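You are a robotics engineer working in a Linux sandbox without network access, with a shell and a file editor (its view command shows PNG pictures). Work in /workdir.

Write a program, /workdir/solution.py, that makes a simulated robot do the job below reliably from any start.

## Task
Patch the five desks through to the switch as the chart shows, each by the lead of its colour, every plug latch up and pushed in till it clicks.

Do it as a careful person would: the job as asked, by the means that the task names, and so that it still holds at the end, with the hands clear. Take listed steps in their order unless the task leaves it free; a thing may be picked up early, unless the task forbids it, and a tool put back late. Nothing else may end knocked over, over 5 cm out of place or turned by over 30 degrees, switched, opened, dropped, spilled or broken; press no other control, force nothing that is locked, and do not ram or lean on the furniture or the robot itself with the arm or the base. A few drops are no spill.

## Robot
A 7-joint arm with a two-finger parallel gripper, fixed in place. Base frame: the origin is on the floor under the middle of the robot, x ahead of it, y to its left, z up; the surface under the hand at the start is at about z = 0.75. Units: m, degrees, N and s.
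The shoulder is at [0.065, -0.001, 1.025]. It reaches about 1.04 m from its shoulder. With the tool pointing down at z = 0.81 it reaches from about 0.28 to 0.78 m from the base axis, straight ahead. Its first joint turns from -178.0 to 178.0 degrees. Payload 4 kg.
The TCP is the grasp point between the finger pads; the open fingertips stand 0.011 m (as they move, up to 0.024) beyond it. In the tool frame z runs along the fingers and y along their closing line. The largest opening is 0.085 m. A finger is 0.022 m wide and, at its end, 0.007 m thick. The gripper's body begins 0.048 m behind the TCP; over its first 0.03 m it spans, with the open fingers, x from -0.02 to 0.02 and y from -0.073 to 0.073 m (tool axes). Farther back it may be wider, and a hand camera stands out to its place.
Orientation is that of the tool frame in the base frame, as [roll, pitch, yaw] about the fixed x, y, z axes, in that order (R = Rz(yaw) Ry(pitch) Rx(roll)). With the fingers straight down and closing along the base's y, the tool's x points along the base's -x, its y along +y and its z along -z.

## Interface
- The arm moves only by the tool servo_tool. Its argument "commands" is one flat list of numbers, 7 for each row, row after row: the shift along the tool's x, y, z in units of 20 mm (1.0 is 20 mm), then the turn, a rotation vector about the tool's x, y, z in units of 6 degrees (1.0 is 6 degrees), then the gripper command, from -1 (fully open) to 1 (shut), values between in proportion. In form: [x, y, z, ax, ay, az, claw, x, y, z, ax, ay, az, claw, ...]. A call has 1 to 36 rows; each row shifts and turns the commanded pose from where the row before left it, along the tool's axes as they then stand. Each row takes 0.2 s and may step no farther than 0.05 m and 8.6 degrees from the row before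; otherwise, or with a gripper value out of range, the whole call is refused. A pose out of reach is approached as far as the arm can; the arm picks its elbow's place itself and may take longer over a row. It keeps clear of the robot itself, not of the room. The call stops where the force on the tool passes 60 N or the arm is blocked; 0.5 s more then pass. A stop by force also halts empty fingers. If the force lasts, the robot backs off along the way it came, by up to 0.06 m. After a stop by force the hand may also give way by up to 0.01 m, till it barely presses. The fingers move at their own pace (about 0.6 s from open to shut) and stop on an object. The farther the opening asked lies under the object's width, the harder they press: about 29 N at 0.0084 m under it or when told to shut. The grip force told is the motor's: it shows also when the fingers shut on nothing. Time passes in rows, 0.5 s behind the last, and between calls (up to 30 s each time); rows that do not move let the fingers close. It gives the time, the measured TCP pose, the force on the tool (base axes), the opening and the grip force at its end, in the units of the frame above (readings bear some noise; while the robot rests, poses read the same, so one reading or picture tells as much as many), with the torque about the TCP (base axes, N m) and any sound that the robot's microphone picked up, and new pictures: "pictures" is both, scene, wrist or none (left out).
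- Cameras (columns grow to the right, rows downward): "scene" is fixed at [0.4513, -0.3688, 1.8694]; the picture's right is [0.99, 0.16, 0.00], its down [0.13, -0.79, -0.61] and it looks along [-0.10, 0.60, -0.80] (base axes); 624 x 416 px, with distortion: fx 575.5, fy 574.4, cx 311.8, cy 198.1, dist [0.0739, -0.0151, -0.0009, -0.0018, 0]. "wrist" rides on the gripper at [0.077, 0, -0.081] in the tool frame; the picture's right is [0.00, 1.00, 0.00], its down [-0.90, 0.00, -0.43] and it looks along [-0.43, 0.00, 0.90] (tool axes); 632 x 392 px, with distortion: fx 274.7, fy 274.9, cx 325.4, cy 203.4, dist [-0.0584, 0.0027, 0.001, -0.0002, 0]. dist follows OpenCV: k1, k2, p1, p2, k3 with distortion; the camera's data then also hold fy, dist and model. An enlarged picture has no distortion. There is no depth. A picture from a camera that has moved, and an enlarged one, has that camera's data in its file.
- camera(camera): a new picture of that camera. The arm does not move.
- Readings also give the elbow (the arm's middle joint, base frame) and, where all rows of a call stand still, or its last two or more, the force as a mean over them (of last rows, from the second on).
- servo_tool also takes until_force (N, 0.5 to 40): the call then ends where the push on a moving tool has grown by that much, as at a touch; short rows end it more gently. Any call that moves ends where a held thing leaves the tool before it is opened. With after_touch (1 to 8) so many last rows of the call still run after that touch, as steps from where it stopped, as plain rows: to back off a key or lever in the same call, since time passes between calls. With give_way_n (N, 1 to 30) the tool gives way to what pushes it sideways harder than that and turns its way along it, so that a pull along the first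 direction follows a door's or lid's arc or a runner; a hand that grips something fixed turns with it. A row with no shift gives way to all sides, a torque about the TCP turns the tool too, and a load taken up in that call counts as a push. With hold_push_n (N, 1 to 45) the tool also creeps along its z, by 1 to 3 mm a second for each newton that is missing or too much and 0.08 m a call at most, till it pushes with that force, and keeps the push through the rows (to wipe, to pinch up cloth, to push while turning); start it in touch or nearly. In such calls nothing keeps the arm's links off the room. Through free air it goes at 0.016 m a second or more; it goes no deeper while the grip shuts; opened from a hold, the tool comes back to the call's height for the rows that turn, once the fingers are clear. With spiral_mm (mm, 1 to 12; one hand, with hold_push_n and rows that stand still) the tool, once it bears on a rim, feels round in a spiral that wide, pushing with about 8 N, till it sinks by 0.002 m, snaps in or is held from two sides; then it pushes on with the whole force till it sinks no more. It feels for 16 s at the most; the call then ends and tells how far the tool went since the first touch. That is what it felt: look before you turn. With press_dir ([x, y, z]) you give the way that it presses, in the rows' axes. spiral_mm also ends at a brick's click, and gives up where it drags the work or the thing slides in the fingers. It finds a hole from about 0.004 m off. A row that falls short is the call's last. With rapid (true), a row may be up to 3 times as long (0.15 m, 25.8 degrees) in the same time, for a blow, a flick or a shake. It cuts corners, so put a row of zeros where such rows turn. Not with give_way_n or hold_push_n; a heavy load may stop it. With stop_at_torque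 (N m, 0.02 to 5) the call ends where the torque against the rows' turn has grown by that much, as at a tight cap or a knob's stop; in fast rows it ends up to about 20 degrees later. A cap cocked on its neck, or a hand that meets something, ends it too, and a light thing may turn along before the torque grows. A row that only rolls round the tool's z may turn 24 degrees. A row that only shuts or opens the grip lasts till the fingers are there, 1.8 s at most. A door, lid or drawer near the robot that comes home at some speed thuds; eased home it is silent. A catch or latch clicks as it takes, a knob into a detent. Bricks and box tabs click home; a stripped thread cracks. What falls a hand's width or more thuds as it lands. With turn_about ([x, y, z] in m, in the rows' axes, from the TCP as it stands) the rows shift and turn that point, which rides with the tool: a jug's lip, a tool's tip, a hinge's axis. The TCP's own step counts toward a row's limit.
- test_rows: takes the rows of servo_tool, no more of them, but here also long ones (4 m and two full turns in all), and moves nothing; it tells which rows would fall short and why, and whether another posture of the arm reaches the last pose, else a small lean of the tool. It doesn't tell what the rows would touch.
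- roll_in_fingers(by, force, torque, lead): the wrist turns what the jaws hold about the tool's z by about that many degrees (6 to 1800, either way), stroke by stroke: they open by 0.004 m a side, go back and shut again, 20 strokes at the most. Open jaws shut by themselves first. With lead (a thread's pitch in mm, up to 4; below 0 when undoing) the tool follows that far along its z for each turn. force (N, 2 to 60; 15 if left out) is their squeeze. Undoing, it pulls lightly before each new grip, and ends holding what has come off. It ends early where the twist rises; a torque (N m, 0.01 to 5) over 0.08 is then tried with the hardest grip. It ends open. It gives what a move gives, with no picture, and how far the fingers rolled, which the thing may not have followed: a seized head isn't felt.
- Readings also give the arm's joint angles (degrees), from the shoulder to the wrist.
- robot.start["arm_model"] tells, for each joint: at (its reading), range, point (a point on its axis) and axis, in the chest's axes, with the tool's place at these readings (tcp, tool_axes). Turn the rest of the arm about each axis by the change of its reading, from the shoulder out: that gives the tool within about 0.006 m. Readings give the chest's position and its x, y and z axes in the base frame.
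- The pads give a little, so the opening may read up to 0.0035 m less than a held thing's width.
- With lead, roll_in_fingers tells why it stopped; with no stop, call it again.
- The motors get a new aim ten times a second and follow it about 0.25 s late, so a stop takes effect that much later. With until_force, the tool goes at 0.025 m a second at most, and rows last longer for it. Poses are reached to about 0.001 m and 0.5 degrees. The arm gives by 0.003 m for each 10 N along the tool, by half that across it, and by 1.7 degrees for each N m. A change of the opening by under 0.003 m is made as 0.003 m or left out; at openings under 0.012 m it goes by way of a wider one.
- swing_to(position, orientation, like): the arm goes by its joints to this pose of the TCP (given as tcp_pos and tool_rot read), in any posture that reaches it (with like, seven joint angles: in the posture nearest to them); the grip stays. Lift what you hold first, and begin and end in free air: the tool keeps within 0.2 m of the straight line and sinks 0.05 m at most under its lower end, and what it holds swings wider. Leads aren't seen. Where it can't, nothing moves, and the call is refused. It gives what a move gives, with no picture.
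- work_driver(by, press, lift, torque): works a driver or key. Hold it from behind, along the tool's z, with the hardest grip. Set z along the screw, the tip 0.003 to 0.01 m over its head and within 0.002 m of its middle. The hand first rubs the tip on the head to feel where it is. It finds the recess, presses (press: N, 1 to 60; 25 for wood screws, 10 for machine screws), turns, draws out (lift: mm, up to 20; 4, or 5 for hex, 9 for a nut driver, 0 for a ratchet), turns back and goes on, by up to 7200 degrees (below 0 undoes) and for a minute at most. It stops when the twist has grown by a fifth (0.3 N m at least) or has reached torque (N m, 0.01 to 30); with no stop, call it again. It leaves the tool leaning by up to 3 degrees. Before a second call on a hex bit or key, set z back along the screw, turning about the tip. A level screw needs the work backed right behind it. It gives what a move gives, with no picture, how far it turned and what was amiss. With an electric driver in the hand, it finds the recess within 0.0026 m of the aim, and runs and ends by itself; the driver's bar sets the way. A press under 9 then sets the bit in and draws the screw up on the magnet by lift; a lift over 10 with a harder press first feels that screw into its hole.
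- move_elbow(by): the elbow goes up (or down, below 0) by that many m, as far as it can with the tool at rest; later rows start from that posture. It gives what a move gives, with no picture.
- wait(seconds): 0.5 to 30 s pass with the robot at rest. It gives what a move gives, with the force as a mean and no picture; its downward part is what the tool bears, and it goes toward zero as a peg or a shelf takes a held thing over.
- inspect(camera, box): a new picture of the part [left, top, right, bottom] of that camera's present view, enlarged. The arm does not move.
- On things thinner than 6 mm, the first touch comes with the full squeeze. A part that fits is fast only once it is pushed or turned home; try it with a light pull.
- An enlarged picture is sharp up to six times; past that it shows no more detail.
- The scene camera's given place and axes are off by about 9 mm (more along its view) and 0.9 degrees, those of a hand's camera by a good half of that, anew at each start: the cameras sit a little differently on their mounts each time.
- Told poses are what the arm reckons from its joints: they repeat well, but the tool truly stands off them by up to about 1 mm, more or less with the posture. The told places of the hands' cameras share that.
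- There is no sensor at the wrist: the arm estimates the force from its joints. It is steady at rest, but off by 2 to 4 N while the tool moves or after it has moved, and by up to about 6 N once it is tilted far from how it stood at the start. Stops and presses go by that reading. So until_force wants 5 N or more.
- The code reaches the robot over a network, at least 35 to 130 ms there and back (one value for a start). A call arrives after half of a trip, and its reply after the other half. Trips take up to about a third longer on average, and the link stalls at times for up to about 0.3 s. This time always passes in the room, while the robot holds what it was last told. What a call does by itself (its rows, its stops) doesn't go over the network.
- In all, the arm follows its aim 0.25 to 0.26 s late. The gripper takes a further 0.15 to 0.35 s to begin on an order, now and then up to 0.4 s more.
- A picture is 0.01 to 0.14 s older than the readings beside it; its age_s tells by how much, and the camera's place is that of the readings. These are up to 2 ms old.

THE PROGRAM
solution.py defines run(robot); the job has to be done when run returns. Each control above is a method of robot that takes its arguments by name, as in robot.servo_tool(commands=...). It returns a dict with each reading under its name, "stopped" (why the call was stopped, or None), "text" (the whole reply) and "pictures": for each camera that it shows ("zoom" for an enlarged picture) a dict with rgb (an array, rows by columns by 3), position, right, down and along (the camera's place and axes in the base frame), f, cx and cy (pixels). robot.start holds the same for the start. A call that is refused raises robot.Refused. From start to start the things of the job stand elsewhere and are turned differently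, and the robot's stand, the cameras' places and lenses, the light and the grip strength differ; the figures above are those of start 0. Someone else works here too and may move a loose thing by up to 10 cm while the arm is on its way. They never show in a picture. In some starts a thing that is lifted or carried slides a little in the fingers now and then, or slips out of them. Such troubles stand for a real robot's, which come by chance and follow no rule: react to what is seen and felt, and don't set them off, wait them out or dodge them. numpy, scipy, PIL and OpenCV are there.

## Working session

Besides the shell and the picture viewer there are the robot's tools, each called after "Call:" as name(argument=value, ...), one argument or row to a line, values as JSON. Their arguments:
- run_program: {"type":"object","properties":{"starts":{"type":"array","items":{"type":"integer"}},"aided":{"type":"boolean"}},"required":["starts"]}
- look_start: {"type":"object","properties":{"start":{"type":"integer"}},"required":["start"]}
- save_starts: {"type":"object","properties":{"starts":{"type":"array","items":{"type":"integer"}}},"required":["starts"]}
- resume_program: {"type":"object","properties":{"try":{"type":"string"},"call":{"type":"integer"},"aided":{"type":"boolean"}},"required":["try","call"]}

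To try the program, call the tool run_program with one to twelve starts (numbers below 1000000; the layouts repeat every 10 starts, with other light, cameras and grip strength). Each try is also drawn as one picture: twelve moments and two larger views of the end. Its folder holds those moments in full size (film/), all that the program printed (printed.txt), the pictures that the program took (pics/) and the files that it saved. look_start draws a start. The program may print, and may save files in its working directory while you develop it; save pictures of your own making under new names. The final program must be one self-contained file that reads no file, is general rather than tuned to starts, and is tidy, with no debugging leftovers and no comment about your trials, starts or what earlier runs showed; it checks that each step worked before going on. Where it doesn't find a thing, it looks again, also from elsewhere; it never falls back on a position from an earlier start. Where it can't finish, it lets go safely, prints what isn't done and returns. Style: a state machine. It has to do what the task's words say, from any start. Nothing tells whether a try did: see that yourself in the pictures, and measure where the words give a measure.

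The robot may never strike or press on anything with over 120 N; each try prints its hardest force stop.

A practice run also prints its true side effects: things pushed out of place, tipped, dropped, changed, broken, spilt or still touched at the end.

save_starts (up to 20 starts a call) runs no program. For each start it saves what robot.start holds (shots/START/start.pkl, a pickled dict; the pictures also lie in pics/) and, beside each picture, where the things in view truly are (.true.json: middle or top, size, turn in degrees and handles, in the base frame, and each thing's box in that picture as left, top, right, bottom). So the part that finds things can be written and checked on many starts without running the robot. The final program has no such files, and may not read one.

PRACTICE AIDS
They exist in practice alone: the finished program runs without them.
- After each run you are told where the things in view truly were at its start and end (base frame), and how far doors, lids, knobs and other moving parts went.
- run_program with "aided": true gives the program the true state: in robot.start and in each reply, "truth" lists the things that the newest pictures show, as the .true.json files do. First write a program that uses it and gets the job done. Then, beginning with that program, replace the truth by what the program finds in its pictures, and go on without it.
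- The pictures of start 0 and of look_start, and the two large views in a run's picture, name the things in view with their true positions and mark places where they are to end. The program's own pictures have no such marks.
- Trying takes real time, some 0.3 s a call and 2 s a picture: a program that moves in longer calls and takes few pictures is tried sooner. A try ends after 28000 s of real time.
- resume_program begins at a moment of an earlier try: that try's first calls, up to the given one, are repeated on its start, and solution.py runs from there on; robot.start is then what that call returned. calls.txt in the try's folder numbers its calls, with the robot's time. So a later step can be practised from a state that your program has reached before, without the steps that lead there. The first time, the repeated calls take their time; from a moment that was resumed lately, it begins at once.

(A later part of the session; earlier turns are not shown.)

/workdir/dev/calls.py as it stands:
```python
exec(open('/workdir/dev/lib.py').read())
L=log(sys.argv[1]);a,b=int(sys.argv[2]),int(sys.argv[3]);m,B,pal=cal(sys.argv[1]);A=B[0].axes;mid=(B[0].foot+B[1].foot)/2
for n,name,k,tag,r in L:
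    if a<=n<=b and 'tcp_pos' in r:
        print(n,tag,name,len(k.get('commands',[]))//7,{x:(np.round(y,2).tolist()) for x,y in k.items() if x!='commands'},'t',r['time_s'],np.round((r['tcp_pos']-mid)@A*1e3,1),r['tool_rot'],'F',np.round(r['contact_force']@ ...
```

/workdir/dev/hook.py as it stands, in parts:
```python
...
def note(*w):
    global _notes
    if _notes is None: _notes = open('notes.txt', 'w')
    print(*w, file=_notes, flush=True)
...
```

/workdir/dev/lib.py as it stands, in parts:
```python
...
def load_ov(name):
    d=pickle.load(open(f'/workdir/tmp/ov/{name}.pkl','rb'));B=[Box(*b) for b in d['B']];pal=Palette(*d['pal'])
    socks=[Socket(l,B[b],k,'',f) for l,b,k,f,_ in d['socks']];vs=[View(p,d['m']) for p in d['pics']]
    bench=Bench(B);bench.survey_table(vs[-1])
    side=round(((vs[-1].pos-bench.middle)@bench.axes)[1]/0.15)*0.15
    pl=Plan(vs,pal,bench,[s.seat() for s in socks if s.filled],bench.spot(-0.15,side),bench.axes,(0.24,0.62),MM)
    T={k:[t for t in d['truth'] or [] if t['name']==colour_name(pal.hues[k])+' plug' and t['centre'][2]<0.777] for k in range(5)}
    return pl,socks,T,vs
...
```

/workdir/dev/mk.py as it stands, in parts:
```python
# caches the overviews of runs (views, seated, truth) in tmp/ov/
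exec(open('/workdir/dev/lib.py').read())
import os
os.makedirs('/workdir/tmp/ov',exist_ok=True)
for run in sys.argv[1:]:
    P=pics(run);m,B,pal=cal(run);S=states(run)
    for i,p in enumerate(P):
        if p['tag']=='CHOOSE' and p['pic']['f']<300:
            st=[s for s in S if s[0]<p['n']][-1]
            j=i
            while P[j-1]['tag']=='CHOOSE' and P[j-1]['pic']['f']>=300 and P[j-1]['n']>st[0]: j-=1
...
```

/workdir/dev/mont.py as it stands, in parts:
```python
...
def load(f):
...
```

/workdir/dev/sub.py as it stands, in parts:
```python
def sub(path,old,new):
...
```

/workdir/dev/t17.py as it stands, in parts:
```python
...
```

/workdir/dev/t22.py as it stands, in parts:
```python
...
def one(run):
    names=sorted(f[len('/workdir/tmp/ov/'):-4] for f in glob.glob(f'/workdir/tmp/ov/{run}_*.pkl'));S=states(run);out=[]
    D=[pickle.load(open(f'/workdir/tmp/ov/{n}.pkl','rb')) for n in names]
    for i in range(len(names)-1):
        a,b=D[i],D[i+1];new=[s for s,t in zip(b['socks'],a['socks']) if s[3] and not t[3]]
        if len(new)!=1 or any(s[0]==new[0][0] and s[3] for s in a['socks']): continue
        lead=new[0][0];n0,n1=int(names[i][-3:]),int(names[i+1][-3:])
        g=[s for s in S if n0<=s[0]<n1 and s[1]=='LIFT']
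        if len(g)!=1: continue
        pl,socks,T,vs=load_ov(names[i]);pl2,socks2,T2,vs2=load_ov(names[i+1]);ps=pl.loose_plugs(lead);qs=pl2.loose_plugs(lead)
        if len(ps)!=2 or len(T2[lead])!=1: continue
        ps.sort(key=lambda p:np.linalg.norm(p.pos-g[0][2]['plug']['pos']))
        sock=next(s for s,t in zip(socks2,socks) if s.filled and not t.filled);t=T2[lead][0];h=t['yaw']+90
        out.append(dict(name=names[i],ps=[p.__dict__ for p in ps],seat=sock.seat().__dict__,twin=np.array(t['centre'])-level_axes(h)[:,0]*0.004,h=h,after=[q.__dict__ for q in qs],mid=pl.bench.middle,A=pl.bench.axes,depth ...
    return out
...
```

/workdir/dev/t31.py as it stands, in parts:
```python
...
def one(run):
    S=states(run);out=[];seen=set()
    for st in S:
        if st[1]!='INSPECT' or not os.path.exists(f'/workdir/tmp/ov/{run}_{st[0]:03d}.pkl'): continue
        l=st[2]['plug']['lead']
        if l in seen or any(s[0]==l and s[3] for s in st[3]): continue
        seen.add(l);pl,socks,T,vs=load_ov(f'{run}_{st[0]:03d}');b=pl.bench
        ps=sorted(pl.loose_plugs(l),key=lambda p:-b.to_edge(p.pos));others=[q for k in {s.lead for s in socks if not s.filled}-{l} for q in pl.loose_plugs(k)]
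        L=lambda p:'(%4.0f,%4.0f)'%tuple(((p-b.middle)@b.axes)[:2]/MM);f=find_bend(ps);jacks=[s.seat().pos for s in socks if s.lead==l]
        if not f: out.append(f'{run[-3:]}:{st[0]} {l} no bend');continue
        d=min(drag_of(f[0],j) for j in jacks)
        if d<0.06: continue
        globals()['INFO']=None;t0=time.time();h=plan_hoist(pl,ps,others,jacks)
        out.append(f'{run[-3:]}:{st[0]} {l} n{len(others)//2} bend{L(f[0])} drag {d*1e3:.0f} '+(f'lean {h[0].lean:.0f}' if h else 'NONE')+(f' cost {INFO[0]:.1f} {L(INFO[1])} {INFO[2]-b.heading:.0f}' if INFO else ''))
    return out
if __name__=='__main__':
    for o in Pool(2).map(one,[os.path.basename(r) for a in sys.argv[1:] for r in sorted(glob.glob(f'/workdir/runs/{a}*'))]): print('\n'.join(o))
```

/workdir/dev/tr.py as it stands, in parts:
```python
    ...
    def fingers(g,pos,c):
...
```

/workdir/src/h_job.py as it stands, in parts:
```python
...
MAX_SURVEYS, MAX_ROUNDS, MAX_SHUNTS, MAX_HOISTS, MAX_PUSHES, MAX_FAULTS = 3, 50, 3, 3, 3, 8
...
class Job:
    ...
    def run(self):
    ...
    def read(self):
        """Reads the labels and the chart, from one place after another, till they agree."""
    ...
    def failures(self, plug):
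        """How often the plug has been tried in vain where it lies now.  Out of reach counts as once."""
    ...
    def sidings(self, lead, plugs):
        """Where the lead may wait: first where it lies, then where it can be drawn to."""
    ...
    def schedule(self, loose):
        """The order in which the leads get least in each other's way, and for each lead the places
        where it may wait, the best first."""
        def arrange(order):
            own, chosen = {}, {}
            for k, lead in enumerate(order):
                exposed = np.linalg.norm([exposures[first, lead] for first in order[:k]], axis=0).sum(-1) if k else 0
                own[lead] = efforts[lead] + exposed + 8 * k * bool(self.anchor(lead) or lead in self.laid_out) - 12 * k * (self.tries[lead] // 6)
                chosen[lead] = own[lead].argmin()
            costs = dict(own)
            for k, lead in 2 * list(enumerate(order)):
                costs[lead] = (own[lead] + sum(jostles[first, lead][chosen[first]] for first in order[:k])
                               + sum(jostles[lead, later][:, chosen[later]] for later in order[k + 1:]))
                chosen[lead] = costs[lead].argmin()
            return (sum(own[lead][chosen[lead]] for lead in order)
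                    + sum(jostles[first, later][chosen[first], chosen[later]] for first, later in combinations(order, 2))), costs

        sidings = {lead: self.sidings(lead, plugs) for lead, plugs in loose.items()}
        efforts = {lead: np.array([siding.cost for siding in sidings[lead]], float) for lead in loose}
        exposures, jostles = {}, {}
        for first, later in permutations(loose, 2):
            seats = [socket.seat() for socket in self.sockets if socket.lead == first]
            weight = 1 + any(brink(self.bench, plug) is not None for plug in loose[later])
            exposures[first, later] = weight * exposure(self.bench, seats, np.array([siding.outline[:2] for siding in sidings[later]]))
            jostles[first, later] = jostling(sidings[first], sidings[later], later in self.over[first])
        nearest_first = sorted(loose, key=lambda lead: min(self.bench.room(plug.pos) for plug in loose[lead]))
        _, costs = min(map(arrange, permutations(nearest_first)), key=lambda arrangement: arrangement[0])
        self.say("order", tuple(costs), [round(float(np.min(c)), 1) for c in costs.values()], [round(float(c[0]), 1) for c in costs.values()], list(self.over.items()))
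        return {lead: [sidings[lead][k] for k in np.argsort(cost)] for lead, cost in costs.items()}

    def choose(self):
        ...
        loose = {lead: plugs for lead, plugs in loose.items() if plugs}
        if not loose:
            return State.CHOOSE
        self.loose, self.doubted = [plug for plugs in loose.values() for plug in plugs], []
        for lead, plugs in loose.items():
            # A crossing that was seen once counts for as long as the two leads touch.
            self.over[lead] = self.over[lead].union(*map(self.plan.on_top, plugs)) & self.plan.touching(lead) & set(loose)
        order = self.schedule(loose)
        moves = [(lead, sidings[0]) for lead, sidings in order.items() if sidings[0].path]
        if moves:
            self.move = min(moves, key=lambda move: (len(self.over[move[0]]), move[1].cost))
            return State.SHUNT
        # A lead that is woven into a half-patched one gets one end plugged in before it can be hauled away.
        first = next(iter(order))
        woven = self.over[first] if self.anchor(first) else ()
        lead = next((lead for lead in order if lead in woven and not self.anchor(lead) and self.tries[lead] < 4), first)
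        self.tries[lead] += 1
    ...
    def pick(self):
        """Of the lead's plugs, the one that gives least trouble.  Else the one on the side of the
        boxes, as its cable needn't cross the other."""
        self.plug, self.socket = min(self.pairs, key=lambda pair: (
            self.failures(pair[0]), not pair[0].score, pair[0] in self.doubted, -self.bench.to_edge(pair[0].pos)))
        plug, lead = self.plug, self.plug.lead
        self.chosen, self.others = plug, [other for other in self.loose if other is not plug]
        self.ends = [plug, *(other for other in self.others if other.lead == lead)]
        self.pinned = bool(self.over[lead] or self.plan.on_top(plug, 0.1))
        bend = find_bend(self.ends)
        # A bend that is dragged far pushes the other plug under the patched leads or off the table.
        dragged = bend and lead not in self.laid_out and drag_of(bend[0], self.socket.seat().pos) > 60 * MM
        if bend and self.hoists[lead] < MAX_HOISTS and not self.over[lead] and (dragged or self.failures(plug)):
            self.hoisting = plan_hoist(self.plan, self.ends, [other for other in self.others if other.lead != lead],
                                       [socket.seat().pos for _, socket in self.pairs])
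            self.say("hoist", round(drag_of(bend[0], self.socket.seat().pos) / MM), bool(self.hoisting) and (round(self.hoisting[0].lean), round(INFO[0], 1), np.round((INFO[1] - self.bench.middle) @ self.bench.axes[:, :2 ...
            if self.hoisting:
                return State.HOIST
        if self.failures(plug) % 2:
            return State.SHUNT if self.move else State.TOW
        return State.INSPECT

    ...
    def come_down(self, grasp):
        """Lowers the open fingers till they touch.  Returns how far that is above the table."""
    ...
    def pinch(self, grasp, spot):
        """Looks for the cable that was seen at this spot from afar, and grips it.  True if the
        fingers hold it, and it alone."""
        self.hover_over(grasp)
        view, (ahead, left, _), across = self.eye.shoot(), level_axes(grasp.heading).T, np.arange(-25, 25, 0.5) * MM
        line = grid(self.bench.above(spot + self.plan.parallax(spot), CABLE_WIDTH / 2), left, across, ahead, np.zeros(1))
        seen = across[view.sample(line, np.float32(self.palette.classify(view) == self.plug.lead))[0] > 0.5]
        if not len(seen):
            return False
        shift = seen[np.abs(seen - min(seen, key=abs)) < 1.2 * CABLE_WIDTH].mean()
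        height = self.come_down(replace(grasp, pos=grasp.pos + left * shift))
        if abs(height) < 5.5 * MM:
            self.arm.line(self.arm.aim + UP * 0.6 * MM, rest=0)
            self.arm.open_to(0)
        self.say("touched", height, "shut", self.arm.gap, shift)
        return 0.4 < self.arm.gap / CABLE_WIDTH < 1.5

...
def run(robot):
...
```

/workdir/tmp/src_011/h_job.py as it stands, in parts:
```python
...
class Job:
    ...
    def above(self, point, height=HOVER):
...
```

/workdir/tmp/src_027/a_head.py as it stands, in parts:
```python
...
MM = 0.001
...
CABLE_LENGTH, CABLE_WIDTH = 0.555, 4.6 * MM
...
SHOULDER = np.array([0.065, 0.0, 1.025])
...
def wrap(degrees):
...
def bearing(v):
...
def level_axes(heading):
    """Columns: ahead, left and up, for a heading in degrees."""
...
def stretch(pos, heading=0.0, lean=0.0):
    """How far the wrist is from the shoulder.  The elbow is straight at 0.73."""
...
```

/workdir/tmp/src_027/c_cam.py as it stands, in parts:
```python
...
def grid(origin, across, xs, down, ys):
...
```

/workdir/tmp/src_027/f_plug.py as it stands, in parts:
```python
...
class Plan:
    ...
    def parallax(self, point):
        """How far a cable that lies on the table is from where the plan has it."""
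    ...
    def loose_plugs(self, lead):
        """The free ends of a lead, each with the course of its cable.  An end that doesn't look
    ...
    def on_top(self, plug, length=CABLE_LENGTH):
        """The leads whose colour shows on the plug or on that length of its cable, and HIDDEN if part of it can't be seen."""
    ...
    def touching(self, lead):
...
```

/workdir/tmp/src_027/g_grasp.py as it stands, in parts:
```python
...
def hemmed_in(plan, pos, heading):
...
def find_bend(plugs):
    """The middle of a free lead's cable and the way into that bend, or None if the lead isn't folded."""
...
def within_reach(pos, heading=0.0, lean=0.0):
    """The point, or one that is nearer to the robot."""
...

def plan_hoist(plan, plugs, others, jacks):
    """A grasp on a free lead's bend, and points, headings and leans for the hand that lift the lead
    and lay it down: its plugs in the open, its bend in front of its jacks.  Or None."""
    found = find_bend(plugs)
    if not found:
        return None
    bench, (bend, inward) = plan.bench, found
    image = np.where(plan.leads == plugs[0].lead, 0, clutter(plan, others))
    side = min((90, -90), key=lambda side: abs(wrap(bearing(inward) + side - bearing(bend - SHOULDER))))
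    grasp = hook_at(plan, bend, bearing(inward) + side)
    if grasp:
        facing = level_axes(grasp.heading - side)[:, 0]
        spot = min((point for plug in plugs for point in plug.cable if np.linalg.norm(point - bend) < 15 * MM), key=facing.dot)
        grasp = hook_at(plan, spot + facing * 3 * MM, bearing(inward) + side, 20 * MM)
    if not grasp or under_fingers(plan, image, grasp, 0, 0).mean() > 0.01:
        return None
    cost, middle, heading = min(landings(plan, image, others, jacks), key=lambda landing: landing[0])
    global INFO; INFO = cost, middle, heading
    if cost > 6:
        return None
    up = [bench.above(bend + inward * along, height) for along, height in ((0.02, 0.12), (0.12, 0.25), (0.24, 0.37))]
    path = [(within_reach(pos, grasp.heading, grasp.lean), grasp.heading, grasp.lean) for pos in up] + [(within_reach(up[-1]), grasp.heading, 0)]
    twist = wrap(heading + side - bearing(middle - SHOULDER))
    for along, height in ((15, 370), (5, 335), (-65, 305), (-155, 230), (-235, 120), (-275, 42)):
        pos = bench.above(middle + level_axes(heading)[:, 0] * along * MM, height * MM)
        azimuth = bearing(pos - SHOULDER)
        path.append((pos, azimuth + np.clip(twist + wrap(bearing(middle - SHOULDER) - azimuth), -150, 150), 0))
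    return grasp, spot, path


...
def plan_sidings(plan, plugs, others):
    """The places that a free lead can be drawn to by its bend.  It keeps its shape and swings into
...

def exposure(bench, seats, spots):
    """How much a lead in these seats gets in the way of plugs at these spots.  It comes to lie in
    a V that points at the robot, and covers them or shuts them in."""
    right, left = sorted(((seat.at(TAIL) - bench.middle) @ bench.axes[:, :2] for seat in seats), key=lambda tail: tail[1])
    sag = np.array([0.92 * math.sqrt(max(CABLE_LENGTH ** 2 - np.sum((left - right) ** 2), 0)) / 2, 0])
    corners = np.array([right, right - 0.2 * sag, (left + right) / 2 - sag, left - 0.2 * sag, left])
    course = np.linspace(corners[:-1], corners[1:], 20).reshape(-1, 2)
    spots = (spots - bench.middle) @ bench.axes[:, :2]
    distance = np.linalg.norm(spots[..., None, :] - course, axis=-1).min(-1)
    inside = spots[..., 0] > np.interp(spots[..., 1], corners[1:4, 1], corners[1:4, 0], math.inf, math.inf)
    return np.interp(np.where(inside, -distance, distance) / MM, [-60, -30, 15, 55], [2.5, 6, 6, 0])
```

View /workdir/tmp/a.png

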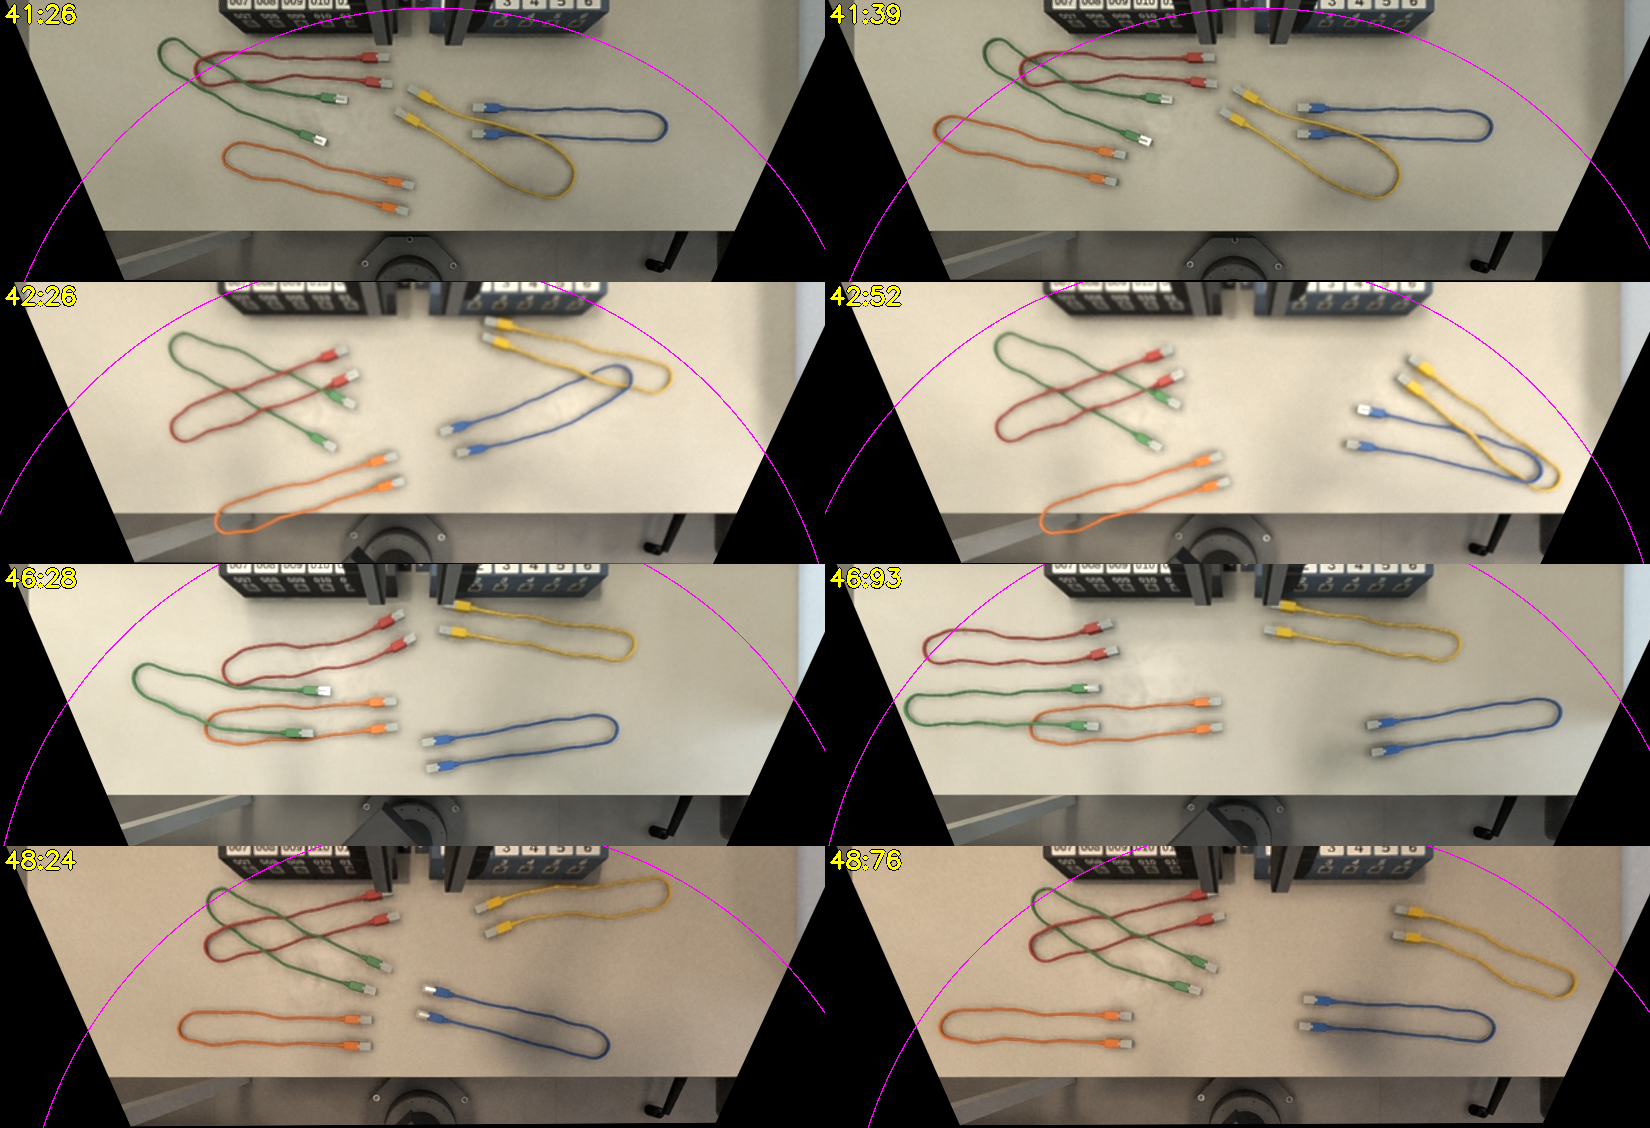

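```bash
cd /workdir && python3 dev/mk.py $(ls runs | grep ^027); cat > tmp/q.py <<'E'
exec(open('/workdir/dev/lib.py').read())
for name,l in (('027_start146_028',0),('027_start146_093',0),('027_start149_273',4)):
    pl,socks,T,vs=load_ov(name);b=pl.bench
    L=lambda p:'(%4.0f,%4.0f)'%tuple(((p-b.middle)@b.axes)[:2]/MM)
    ps=pl.loose_plugs(l);oth=[q for k in {s.lead for s in socks if not s.filled}-{l} for q in pl.loose_plugs(k)]
    print([(L(p.pos),round(float(p.score),2),len(p.cable)*4,pl.on_top(p),hemmed_in(pl,p.pos,p.heading)) for p in ps],find_bend(ps) and L(find_bend(ps)[0]))
    S=plan_sidings(pl,ps,oth);print(len(S),[(L(s.path[-1].pos),round(float(s.cost),1)) for s in S][::3])
E
python3 tmp/q.py; grep shunt runs/027_start149/notes.txt | cut -c1-150
```

```text
[('( -58, -72)', 0.93, 580, set(), False), ('( -16, -80)', 0.9, 580, set(), True)] ( -76,-355)
50 [('(-114,-361)', 9.0), ('(-197,-395)', 3.2), ('(-280,-429)', 5.4), ('(-156,-406)', 8.8), ('(-228,-461)', 3.1), ('(-101,-378)', 8.3), ('(-156,-449)', 8.6), ('(-212,-520)', 2.8), ('(-116,-438)', 8.1), ('(-151,-521)', 2.4), ('( -90,-445)', 7.8), ('( -72,-386)', 8.0), ('( -61,-475)', 8.2), ('( -50,-411)', 8.4), ('( -18,-494)', 8.6), ('( -17,-426)', 8.8), ('( -21,-389)', 9.0)]
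[('( -60, -74)', 0.93, 580, set(), False), ('( -16, -80)', 0.91, 580, set(), True)] ( -82,-354)
36 [('(-118,-359)', 9.0), ('(-137,-386)', 8.7), ('(-125,-399)', 8.4), ('(-109,-409)', 8.0), ('(-146,-491)', 8.3), ('( -92,-414)', 7.7), ('(-106,-503)', 8.0), ('( -70,-444)', 8.1), ('( -66,-382)', 8.3), ('( -35,-466)', 8.6), ('( -40,-402)', 8.7), ('( -50,-370)', 9.0)]
[('(-282, 246)', 0.94, 564, set(), False), ('(-310, 258)', 0.93, 568, set(), True)] (-235, 522)
0 []
    [28] shunt 0 [ -27.9 -267.    24.5] [-111.4 -514.2   24.5] -18 0 [ -54.  -245.5  -96.3 -253.1]
    [41] shunt 4 [-255.4  345.1   24.5] [-270.6  460.9   24.5] 0 0 [-215.   199.1 -257.   195.1]
    [54] shunt 2 [-27.2 355.1  26.6] [-179.   526.9   26.8] 24 22 [-97.5 278.8 -56.1 284.1]
    [175] shunt 4 [-257.   396.1   24.5] [-236.3  510.8   25.9] 0 9 [-297.6  257.9 -283.6  245.9]
    [287] shunt 0 [-110.5 -495.1   24.5] [-146.6 -532.8   24.5] -6 0 [-101.5 -282.6  -58.7 -276.8]
```

```bash
cd /workdir && cat > tmp/e.py <<'E'
exec(open('dev/sub.py').read())
sub('src/h_job.py','''        line = grid(self.bench.above(spot + self.plan.parallax(spot), CABLE_WIDTH / 2), left, across, ahead, np.zeros(1))
''','''        shift = self.plan.parallax(spot)
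        line = grid(self.bench.above(spot + shift, CABLE_WIDTH / 2), left, across, ahead, np.zeros(1))
''')
sub('src/h_job.py','''        shift = seen[np.abs(seen - min(seen, key=abs)) < 1.2 * CABLE_WIDTH].mean()
        height = self.come_down(replace(grasp, pos=grasp.pos + left * shift))
''','''        shift += left * seen[np.abs(seen - min(seen, key=abs)) < 1.2 * CABLE_WIDTH].mean()
        height = self.come_down(replace(grasp, pos=grasp.pos + shift))
''')
sub('src/h_job.py','self.arm.gap, shift)','self.arm.gap, shift @ left)')
sub('src/h_job.py','return 0.4 < self.arm.gap / CABLE_WIDTH < 1.5','return 0.55 < self.arm.gap / CABLE_WIDTH < 1.5')
sub('src/g_grasp.py','''def plan_hoist(plan, plugs, others, jacks):
    """A grasp on a free lead's bend, and points, headings and leans for the hand that lift the lead
    and lay it down: its plugs in the open, its bend in front of its jacks.  Or None."""
''','''def plan_hoist(plan, plugs, others, jacks, flip):
    """A grasp on a free lead's bend, and points, headings and leans for the hand that lift the lead
    and lay it down, on its other face if `flip`: its plugs in the open, its bend in front of its jacks.  Or None."""
''')
s=open('src/g_grasp.py').read()
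a=s.index("    up = [bench.above(bend + inward * along");b=s.index("    return grasp, spot, path\n",a)
s=s[:a]+'''    path = []
    for height, farthest in ((120, 20), (250, 120), (370, 240)):
        spots = [bench.above(bend + inward * along * MM, height * MM) for along in range(20, farthest + 1, 20)]
        pos = next((pos for pos in spots if stretch(pos, grasp.heading, grasp.lean) < 0.705), spots[-1])
        path.append((within_reach(pos, grasp.heading, grasp.lean), grasp.heading, grasp.lean))
    path.append((within_reach(path[-1][0]), grasp.heading, 0))
    twist = wrap(heading + side + 180 * flip - bearing(middle - SHOULDER))
    lean = grasp.lean if abs(twist) < 90 else 0
    for along, height, share in ((15, 370, 1), (5, 335, 1), (-65, 305, 1), (-155, 230, 0.8), (-235, 120, 0.4), (-275, 42, 0)):
        pos = bench.above(middle + level_axes(heading)[:, 0] * along * MM, height * MM)
        azimuth = bearing(pos - SHOULDER)
        facing = azimuth + np.clip(twist + wrap(bearing(middle - SHOULDER) - azimuth), -150, 150)
        # Held less aslant than it was gripped, the lead hangs behind the fingers.
        path.append((pos + level_axes(facing)[:, 0] * share * min(grasp.lean - lean, 22) * 3.2 * MM, facing, share * lean))
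'''+s[b:]
open('src/g_grasp.py','w').write(s)
sub('src/h_job.py','''        if bend and self.hoists[lead] < MAX_HOISTS and not self.over[lead] and (dragged or self.failures(plug)):''','''        overturned = all(end in self.doubted for end in self.ends)
        if bend and self.hoists[lead] < MAX_HOISTS and not self.over[lead] and (dragged or overturned or self.failures(plug)):''')
sub('src/h_job.py','for _, socket in self.pairs])','for _, socket in self.pairs], overturned)')
sub('dev/t31.py','others,jacks)','others,jacks,False)')
E
python3 tmp/e.py; grep -h -A1 "shut 0.00[1-4]" runs/027_start*/notes.txt | grep SHORT | cut -c1-220; cat > dev/t37.py <<'E'
# offline schedule at first overviews
exec(open('/workdir/dev/lib.py').read())
import os
from multiprocessing import Pool
cv2.setNumThreads(1)
def one(run):
    name=os.path.basename(sorted(glob.glob(f'/workdir/tmp/ov/{run}_*'))[0])[:-4];pl,socks,T,vs=load_ov(name);b=pl.bench
    L=lambda p:'%.0f,%.0f'%tuple(((p-b.middle)@b.axes)[:2]/MM)
    j=Job.__new__(Job);j.plan,j.bench,j.sockets,j.snags=pl,b,socks,[];j.tries,j.shunts,j.hoists,j.laid_out,j.over=Counter(),Counter(),Counter(),set(),defaultdict(set)
    loose={l:pl.loose_plugs(l) for l in range(5)};j.loose=sum(loose.values(),[])
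    for l,ps in loose.items(): j.over[l]=set().union(*map(pl.on_top,ps))&pl.touching(l)&set(loose)
    out=[]
    for w in W:
        src=open('/workdir/src/g_grasp.py').read();src=src[src.index('def exposure'):];exec(src[:src.rindex('[')]+w+')',globals())
        o=j.schedule(loose);out.append(run[-3:]+' '+' '.join('ybrgo'[l]+(f'({L(s[0].outline[:2].mean(0))})' if s[0].path else '') for l,s in o.items()))
    return out
W=sys.argv[2:]
if __name__=='__main__':
    for o in Pool(2).map(one,[os.path.basename(r) for r in sorted(glob.glob(f'/workdir/runs/{sys.argv[1]}*'))]): print('\n'.join(dict.fromkeys(o)))
E
python3 dev/t37.py 027_start14 "[2.5,6,6,0]" "[5,5,4,0]"
```

```text
140 o g r(-79,211) b(-260,-254) y(-99,-266)
141 g r y(-183,-154) b(-138,-253) o(-218,220)
141 r g y(-183,-154) b(-138,-253) o(-218,220)
142 o r g b y(-110,-281)
142 o r g b y(-68,-269)
143 o y r(-67,282) g(-166,256) b(-183,-252)
143 o g(-134,124) r(-45,210) y(-76,-259) b(-183,-252)
144 g(-134,57) b r(-90,257) y(-80,-242) o(-238,205)
145 b r(-44,255) y(-87,-236) g(-180,255) o(-247,168)
146 o r(-72,151) y g(-181,257) b(-223,-237)
146 o r(-72,180) b(-250,-196) g(-174,246) y(-99,-271)
147 g r(-48,205) y(-79,-260) b(-231,-114) o(-237,193)
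148 g r y(-80,-269) b(-216,-130) o(-244,199)
148 g r(-86,212) y(-80,-269) b(-216,-130) o(-244,199)
149 b g r(-74,282) y(-75,-249) o(-237,196)
149 b r(-38,258) g(-148,245) y(-75,-249) o(-232,194)
```

```bash
cd /workdir && grep SHORT runs/027_start*/notes.txt | sed 's/.*start//; s/notes.txt: *//' | cut -c1-190; python3 dev/calls.py 027_start148 316 326 | sed 's/T \[[^]]*\]//; s/HOIST servo_tool//' | cut -c1-190
```

```text
141/[9] SHORT ['row 12 (row 12: joint 4 at its end (1 is at the shoulder); short by 0.009 m and 7.0 degree']
141/[11] SHORT ['row 17 (row 17: joint 4 at its end (1 is at the shoulder); short by 0.002 m and 4.0 degree']
141/[274] SHORT ['row 1']
144/[144] SHORT ['row 1']
145/[266] SHORT ['row 1']
145/[727] SHORT ['row 1 (row 1: joint 5, 6 at its end (1 is at the shoulder); short by 0.025 m and 1.0 degre']
146/[971] SHORT ['row 1']
147/[11] SHORT ['row 11 (row 11: joint 4 at its end (1 is at the shoulder); short by 0.009 m and 7.0 degree']
147/[13] SHORT ['row 11 (row 11: joint 4 at its end (1 is at the shoulder); short by 0.003 m and 7.0 degree']
147/[345] SHORT ['row 1']
148/[328] SHORT ['row 1']
149/[210] SHORT ['row 1']
316  11 {'until_force': 9} t 803.7 [-228.5 -290.2  250.3] [179.9, -0.2, -142.4] F [-0.6 -0.2  0.1]  gap 0.004 30.4 q [-21.3, 34.5, -63.1, 87.3, -149.0, -77.6, -6.9]  
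317  11 {'until_force': 9} t 811.5 [-213.1 -170.5  370.1] [179.9, -0.1, -142.4] F [-1.  -0.8  1.8]  gap 0.004 30.8 q [-8.2, 25.8, -65.9, 74.6, -156.7, -93.9, -16.1]  
318  3 {} t 812.8 [-213.3 -170.5  370. ] [-179.8, 0.2, -142.4] F [-1.1 -1.1  1.7]  gap 0.004 30.9 q [-8.3, 25.5, -65.9, 75.0, -156.5, -93.5, -16.2]  
319  31 {} t 819.6 [-150.3 -355.7  370. ] [-179.9, -0.3, 45.2] F [-1.8  0.1  0.9]  gap 0.004 30.9 q [6.2, 35.8, -20.1, 44.5, -168.3, -101.0, -155.3]  
320  4 {} t 821.1 [-150.3 -344.6  335.5] [-179.9, -0.2, 45.3] F [-2.5 -0.4  0.1]  gap 0.004 30.4 q [5.7, 34.3, -20.6, 53.8, -168.7, -93.5, -157.0]  
321  6 {} t 823.0 [-149.9 -275.   305.6] [-179.9, -0.1, 52.4] F [-1.6 -0.6  1.4]  gap 0.004 30.7 q [9.2, 30.1, -23.3, 66.8, -168.6, -85.2, -158.2]  
322  8 {} t 825.2 [-149.9 -184.7  230. ] [-179.8, 0.3, 62.2] F [-0.6 -0.6 -0.2]  gap 0.004 30.8 q [15.6, 29.5, -26.2, 82.9, -166.7, -71.0, -161.0]  
323  9 {} t 827.7 [-150.2 -104.9  120.3] [-179.8, -0.2, 72.0] F [-0.7 -0.8  1.3]  gap 0.004 30.5 q [24.3, 35.8, -26.4, 95.8, -161.3, -52.8, -165.8]  
324  7 {'until_force': 9} t 832.2 [-149.7  -65.1   42.3] [-179.9, 0.2, 76.9] F [-0.6 -1.2  0.7]  gap 0.004 31.5 q [30.5, 43.5, -24.7, 99.6, -154.9, -42.7, -171.2]  
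325  1 {} t 833.5 [-149.7  -65.1   42.4] [-179.9, 0.2, 76.9] F [-0.8 -1.1  0.6]  gap 0.02 0.2 q [30.5, 43.5, -24.7, 99.6, -154.9, -42.7, -171.2]  
326 CHOOSE servo_tool 5 {'until_force': 11} t 838.0 [-150.3  -65.2  130. ] [-179.9, 0.2, 76.8] F [-0.1 -1.   0.6]  gap 0.02 0.1 q [27.8, 35.5, -28.8, 95.0, -160.0, -54.9, -167.0]  
```

```bash
cd /workdir && python3 dev/t17.py 027_start149:65,120,146,173 027_start140:104,134,158,171
```

```text
(no output)
```

View /workdir/tmp/a.png

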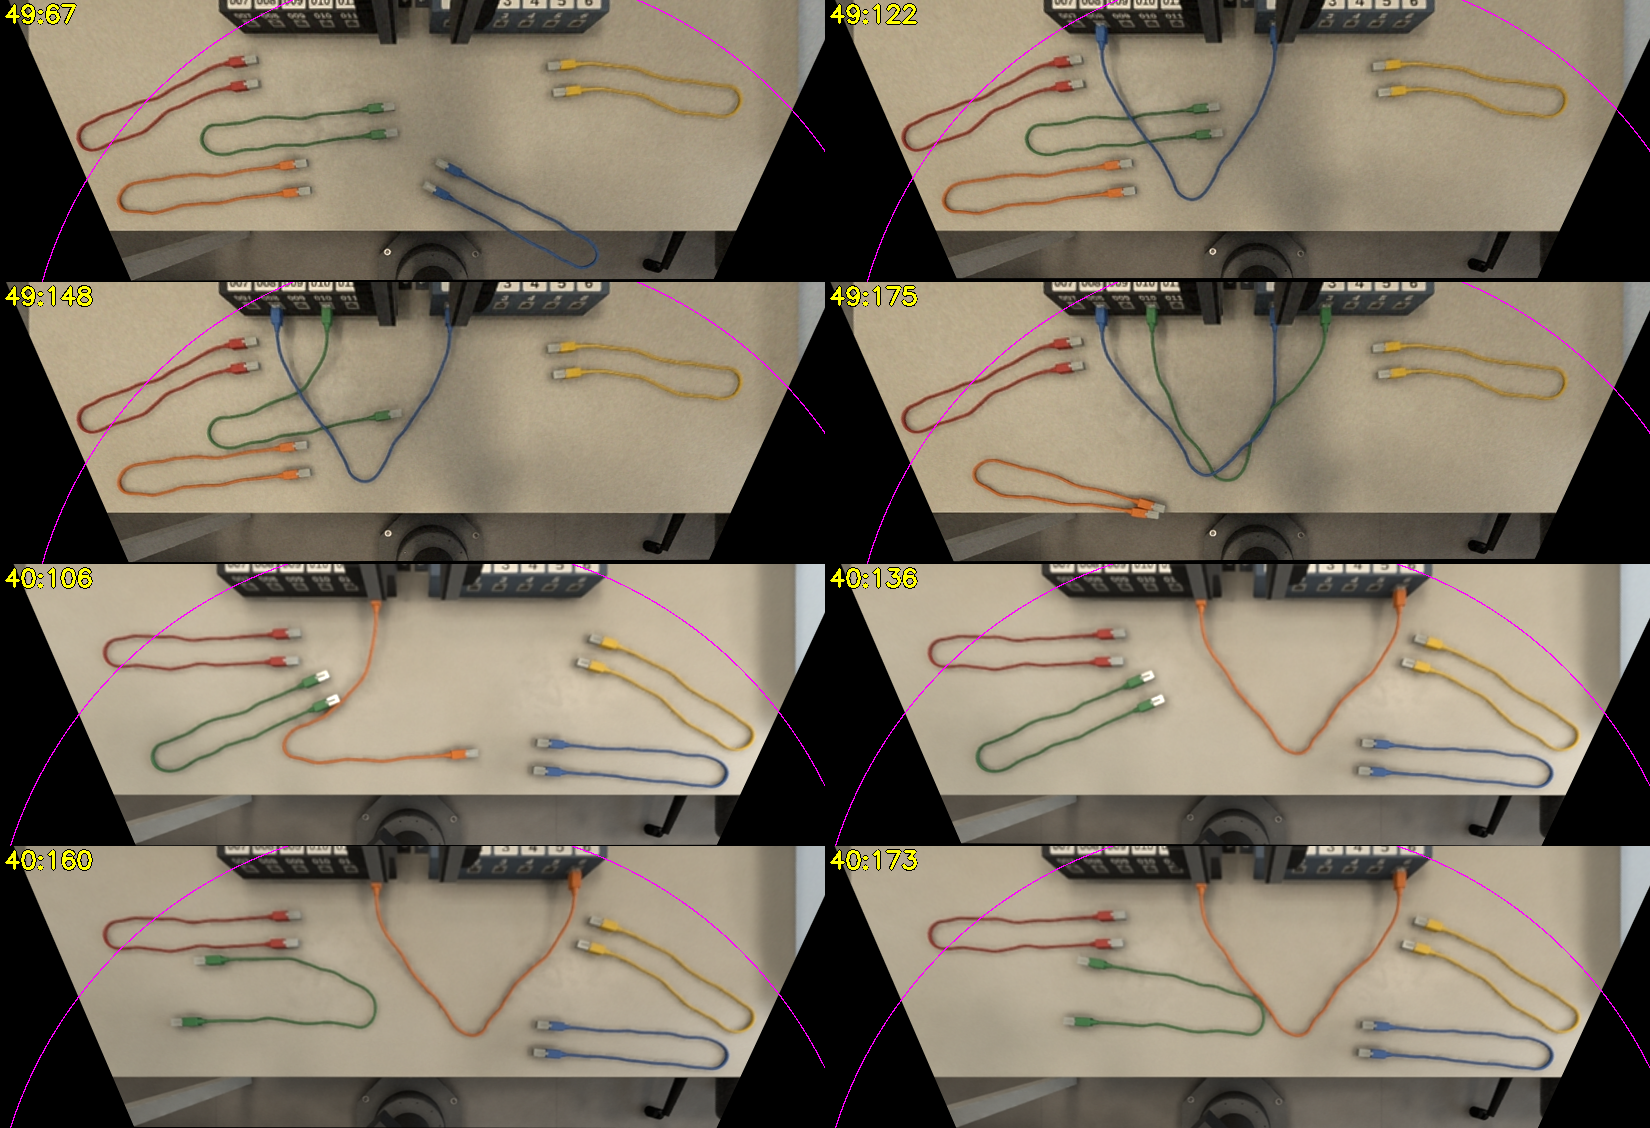

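```bash
cd /workdir && cat > tmp/e.py <<'E'
exec(open('dev/sub.py').read())
sub('src/g_grasp.py','''def exposure(bench, seats, spots):
    """How much a lead in these seats gets in the way of plugs at these spots.  It comes to lie in
    a V that points at the robot, and covers them or shuts them in."""''','''def exposure(bench, seats, spots, woven):
    """How much a lead in these seats gets in the way of plugs at these spots.  It comes to lie in
    a V that points at the robot, and shuts them in or covers them.  The second is worse for a
    lead that is woven into another, as it can't be hoisted out."""''')
sub('src/g_grasp.py','[-60, -30, 15, 55], [2.5, 6, 6, 0])','[-60, -30, 15, 55], [2.5, 6, 6, 0] if woven else [5, 5, 4, 0])')
sub('src/h_job.py','''            exposures[first, later] = weight * exposure(self.bench, seats, np.array([siding.outline[:2] for siding in sidings[later]]))
''','''            woven = any(later in self.over[lead] for lead in self.over[later])
            exposures[first, later] = weight * exposure(self.bench, seats, np.array([siding.outline[:2] for siding in sidings[later]]), woven)
''')
sub('src/h_job.py','in order.items() if sidings[0].path]','in order.items() if sidings[0].path and lead not in self.laid_out]')
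sub('dev/t37.py',"""        src=open('/workdir/src/g_grasp.py').read();src=src[src.index('def exposure'):];exec(src[:src.rindex('[')]+w+')',globals())
""","")
E
python3 tmp/e.py; python3 dev/t37.py 027_start14 x; cat > dev/x8.py <<'E'
MAX_ROUNDS = 32
_plan_hoist, _FLIPS = plan_hoist, []
def plan_hoist(plan, plugs, others, jacks, flip):
    force = not _FLIPS and len(others) <= 2
    h = _plan_hoist(plan, plugs, others, jacks, flip or force)
    if h and (flip or force):
        _FLIPS.append(1); note('    [0] FLIP', 'forced' if force else '')
    return h
E
./build.sh dev/hook.py dev/trace.py dev/x8.py; python3 dev/t31.py 027_start145 027_start146
```

```text
140 o g r(-79,211) b(-260,-254) y(-99,-266)
141 g r y(-183,-154) b(-138,-253) o(-218,220)
142 o r g b y(-110,-281)
143 o g(-134,124) r(-45,210) y(-76,-259) b(-183,-252)
144 g(-134,57) b r(-90,257) y(-80,-242) o(-238,205)
145 b r(-44,255) y(-87,-236) g(-180,255) o(-247,168)
146 o r(-72,180) b(-250,-196) g(-174,246) y(-99,-271)
147 g r(-48,205) y(-79,-260) b(-231,-114) o(-237,193)
148 g r y(-80,-269) b(-216,-130) o(-244,199)
149 b r(-38,258) g(-148,245) y(-75,-249) o(-232,194)
145:84 1 n4 bend(-363,-311) drag 124 NONE
145:332 0 n3 bend( -72,-496) drag 101 lean 0 cost 2.8 (-165,-340) -90
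146:852 1 n0 bend(-181,-515) drag 182 lean 0 cost 0.2 (-150, 340) 75
```

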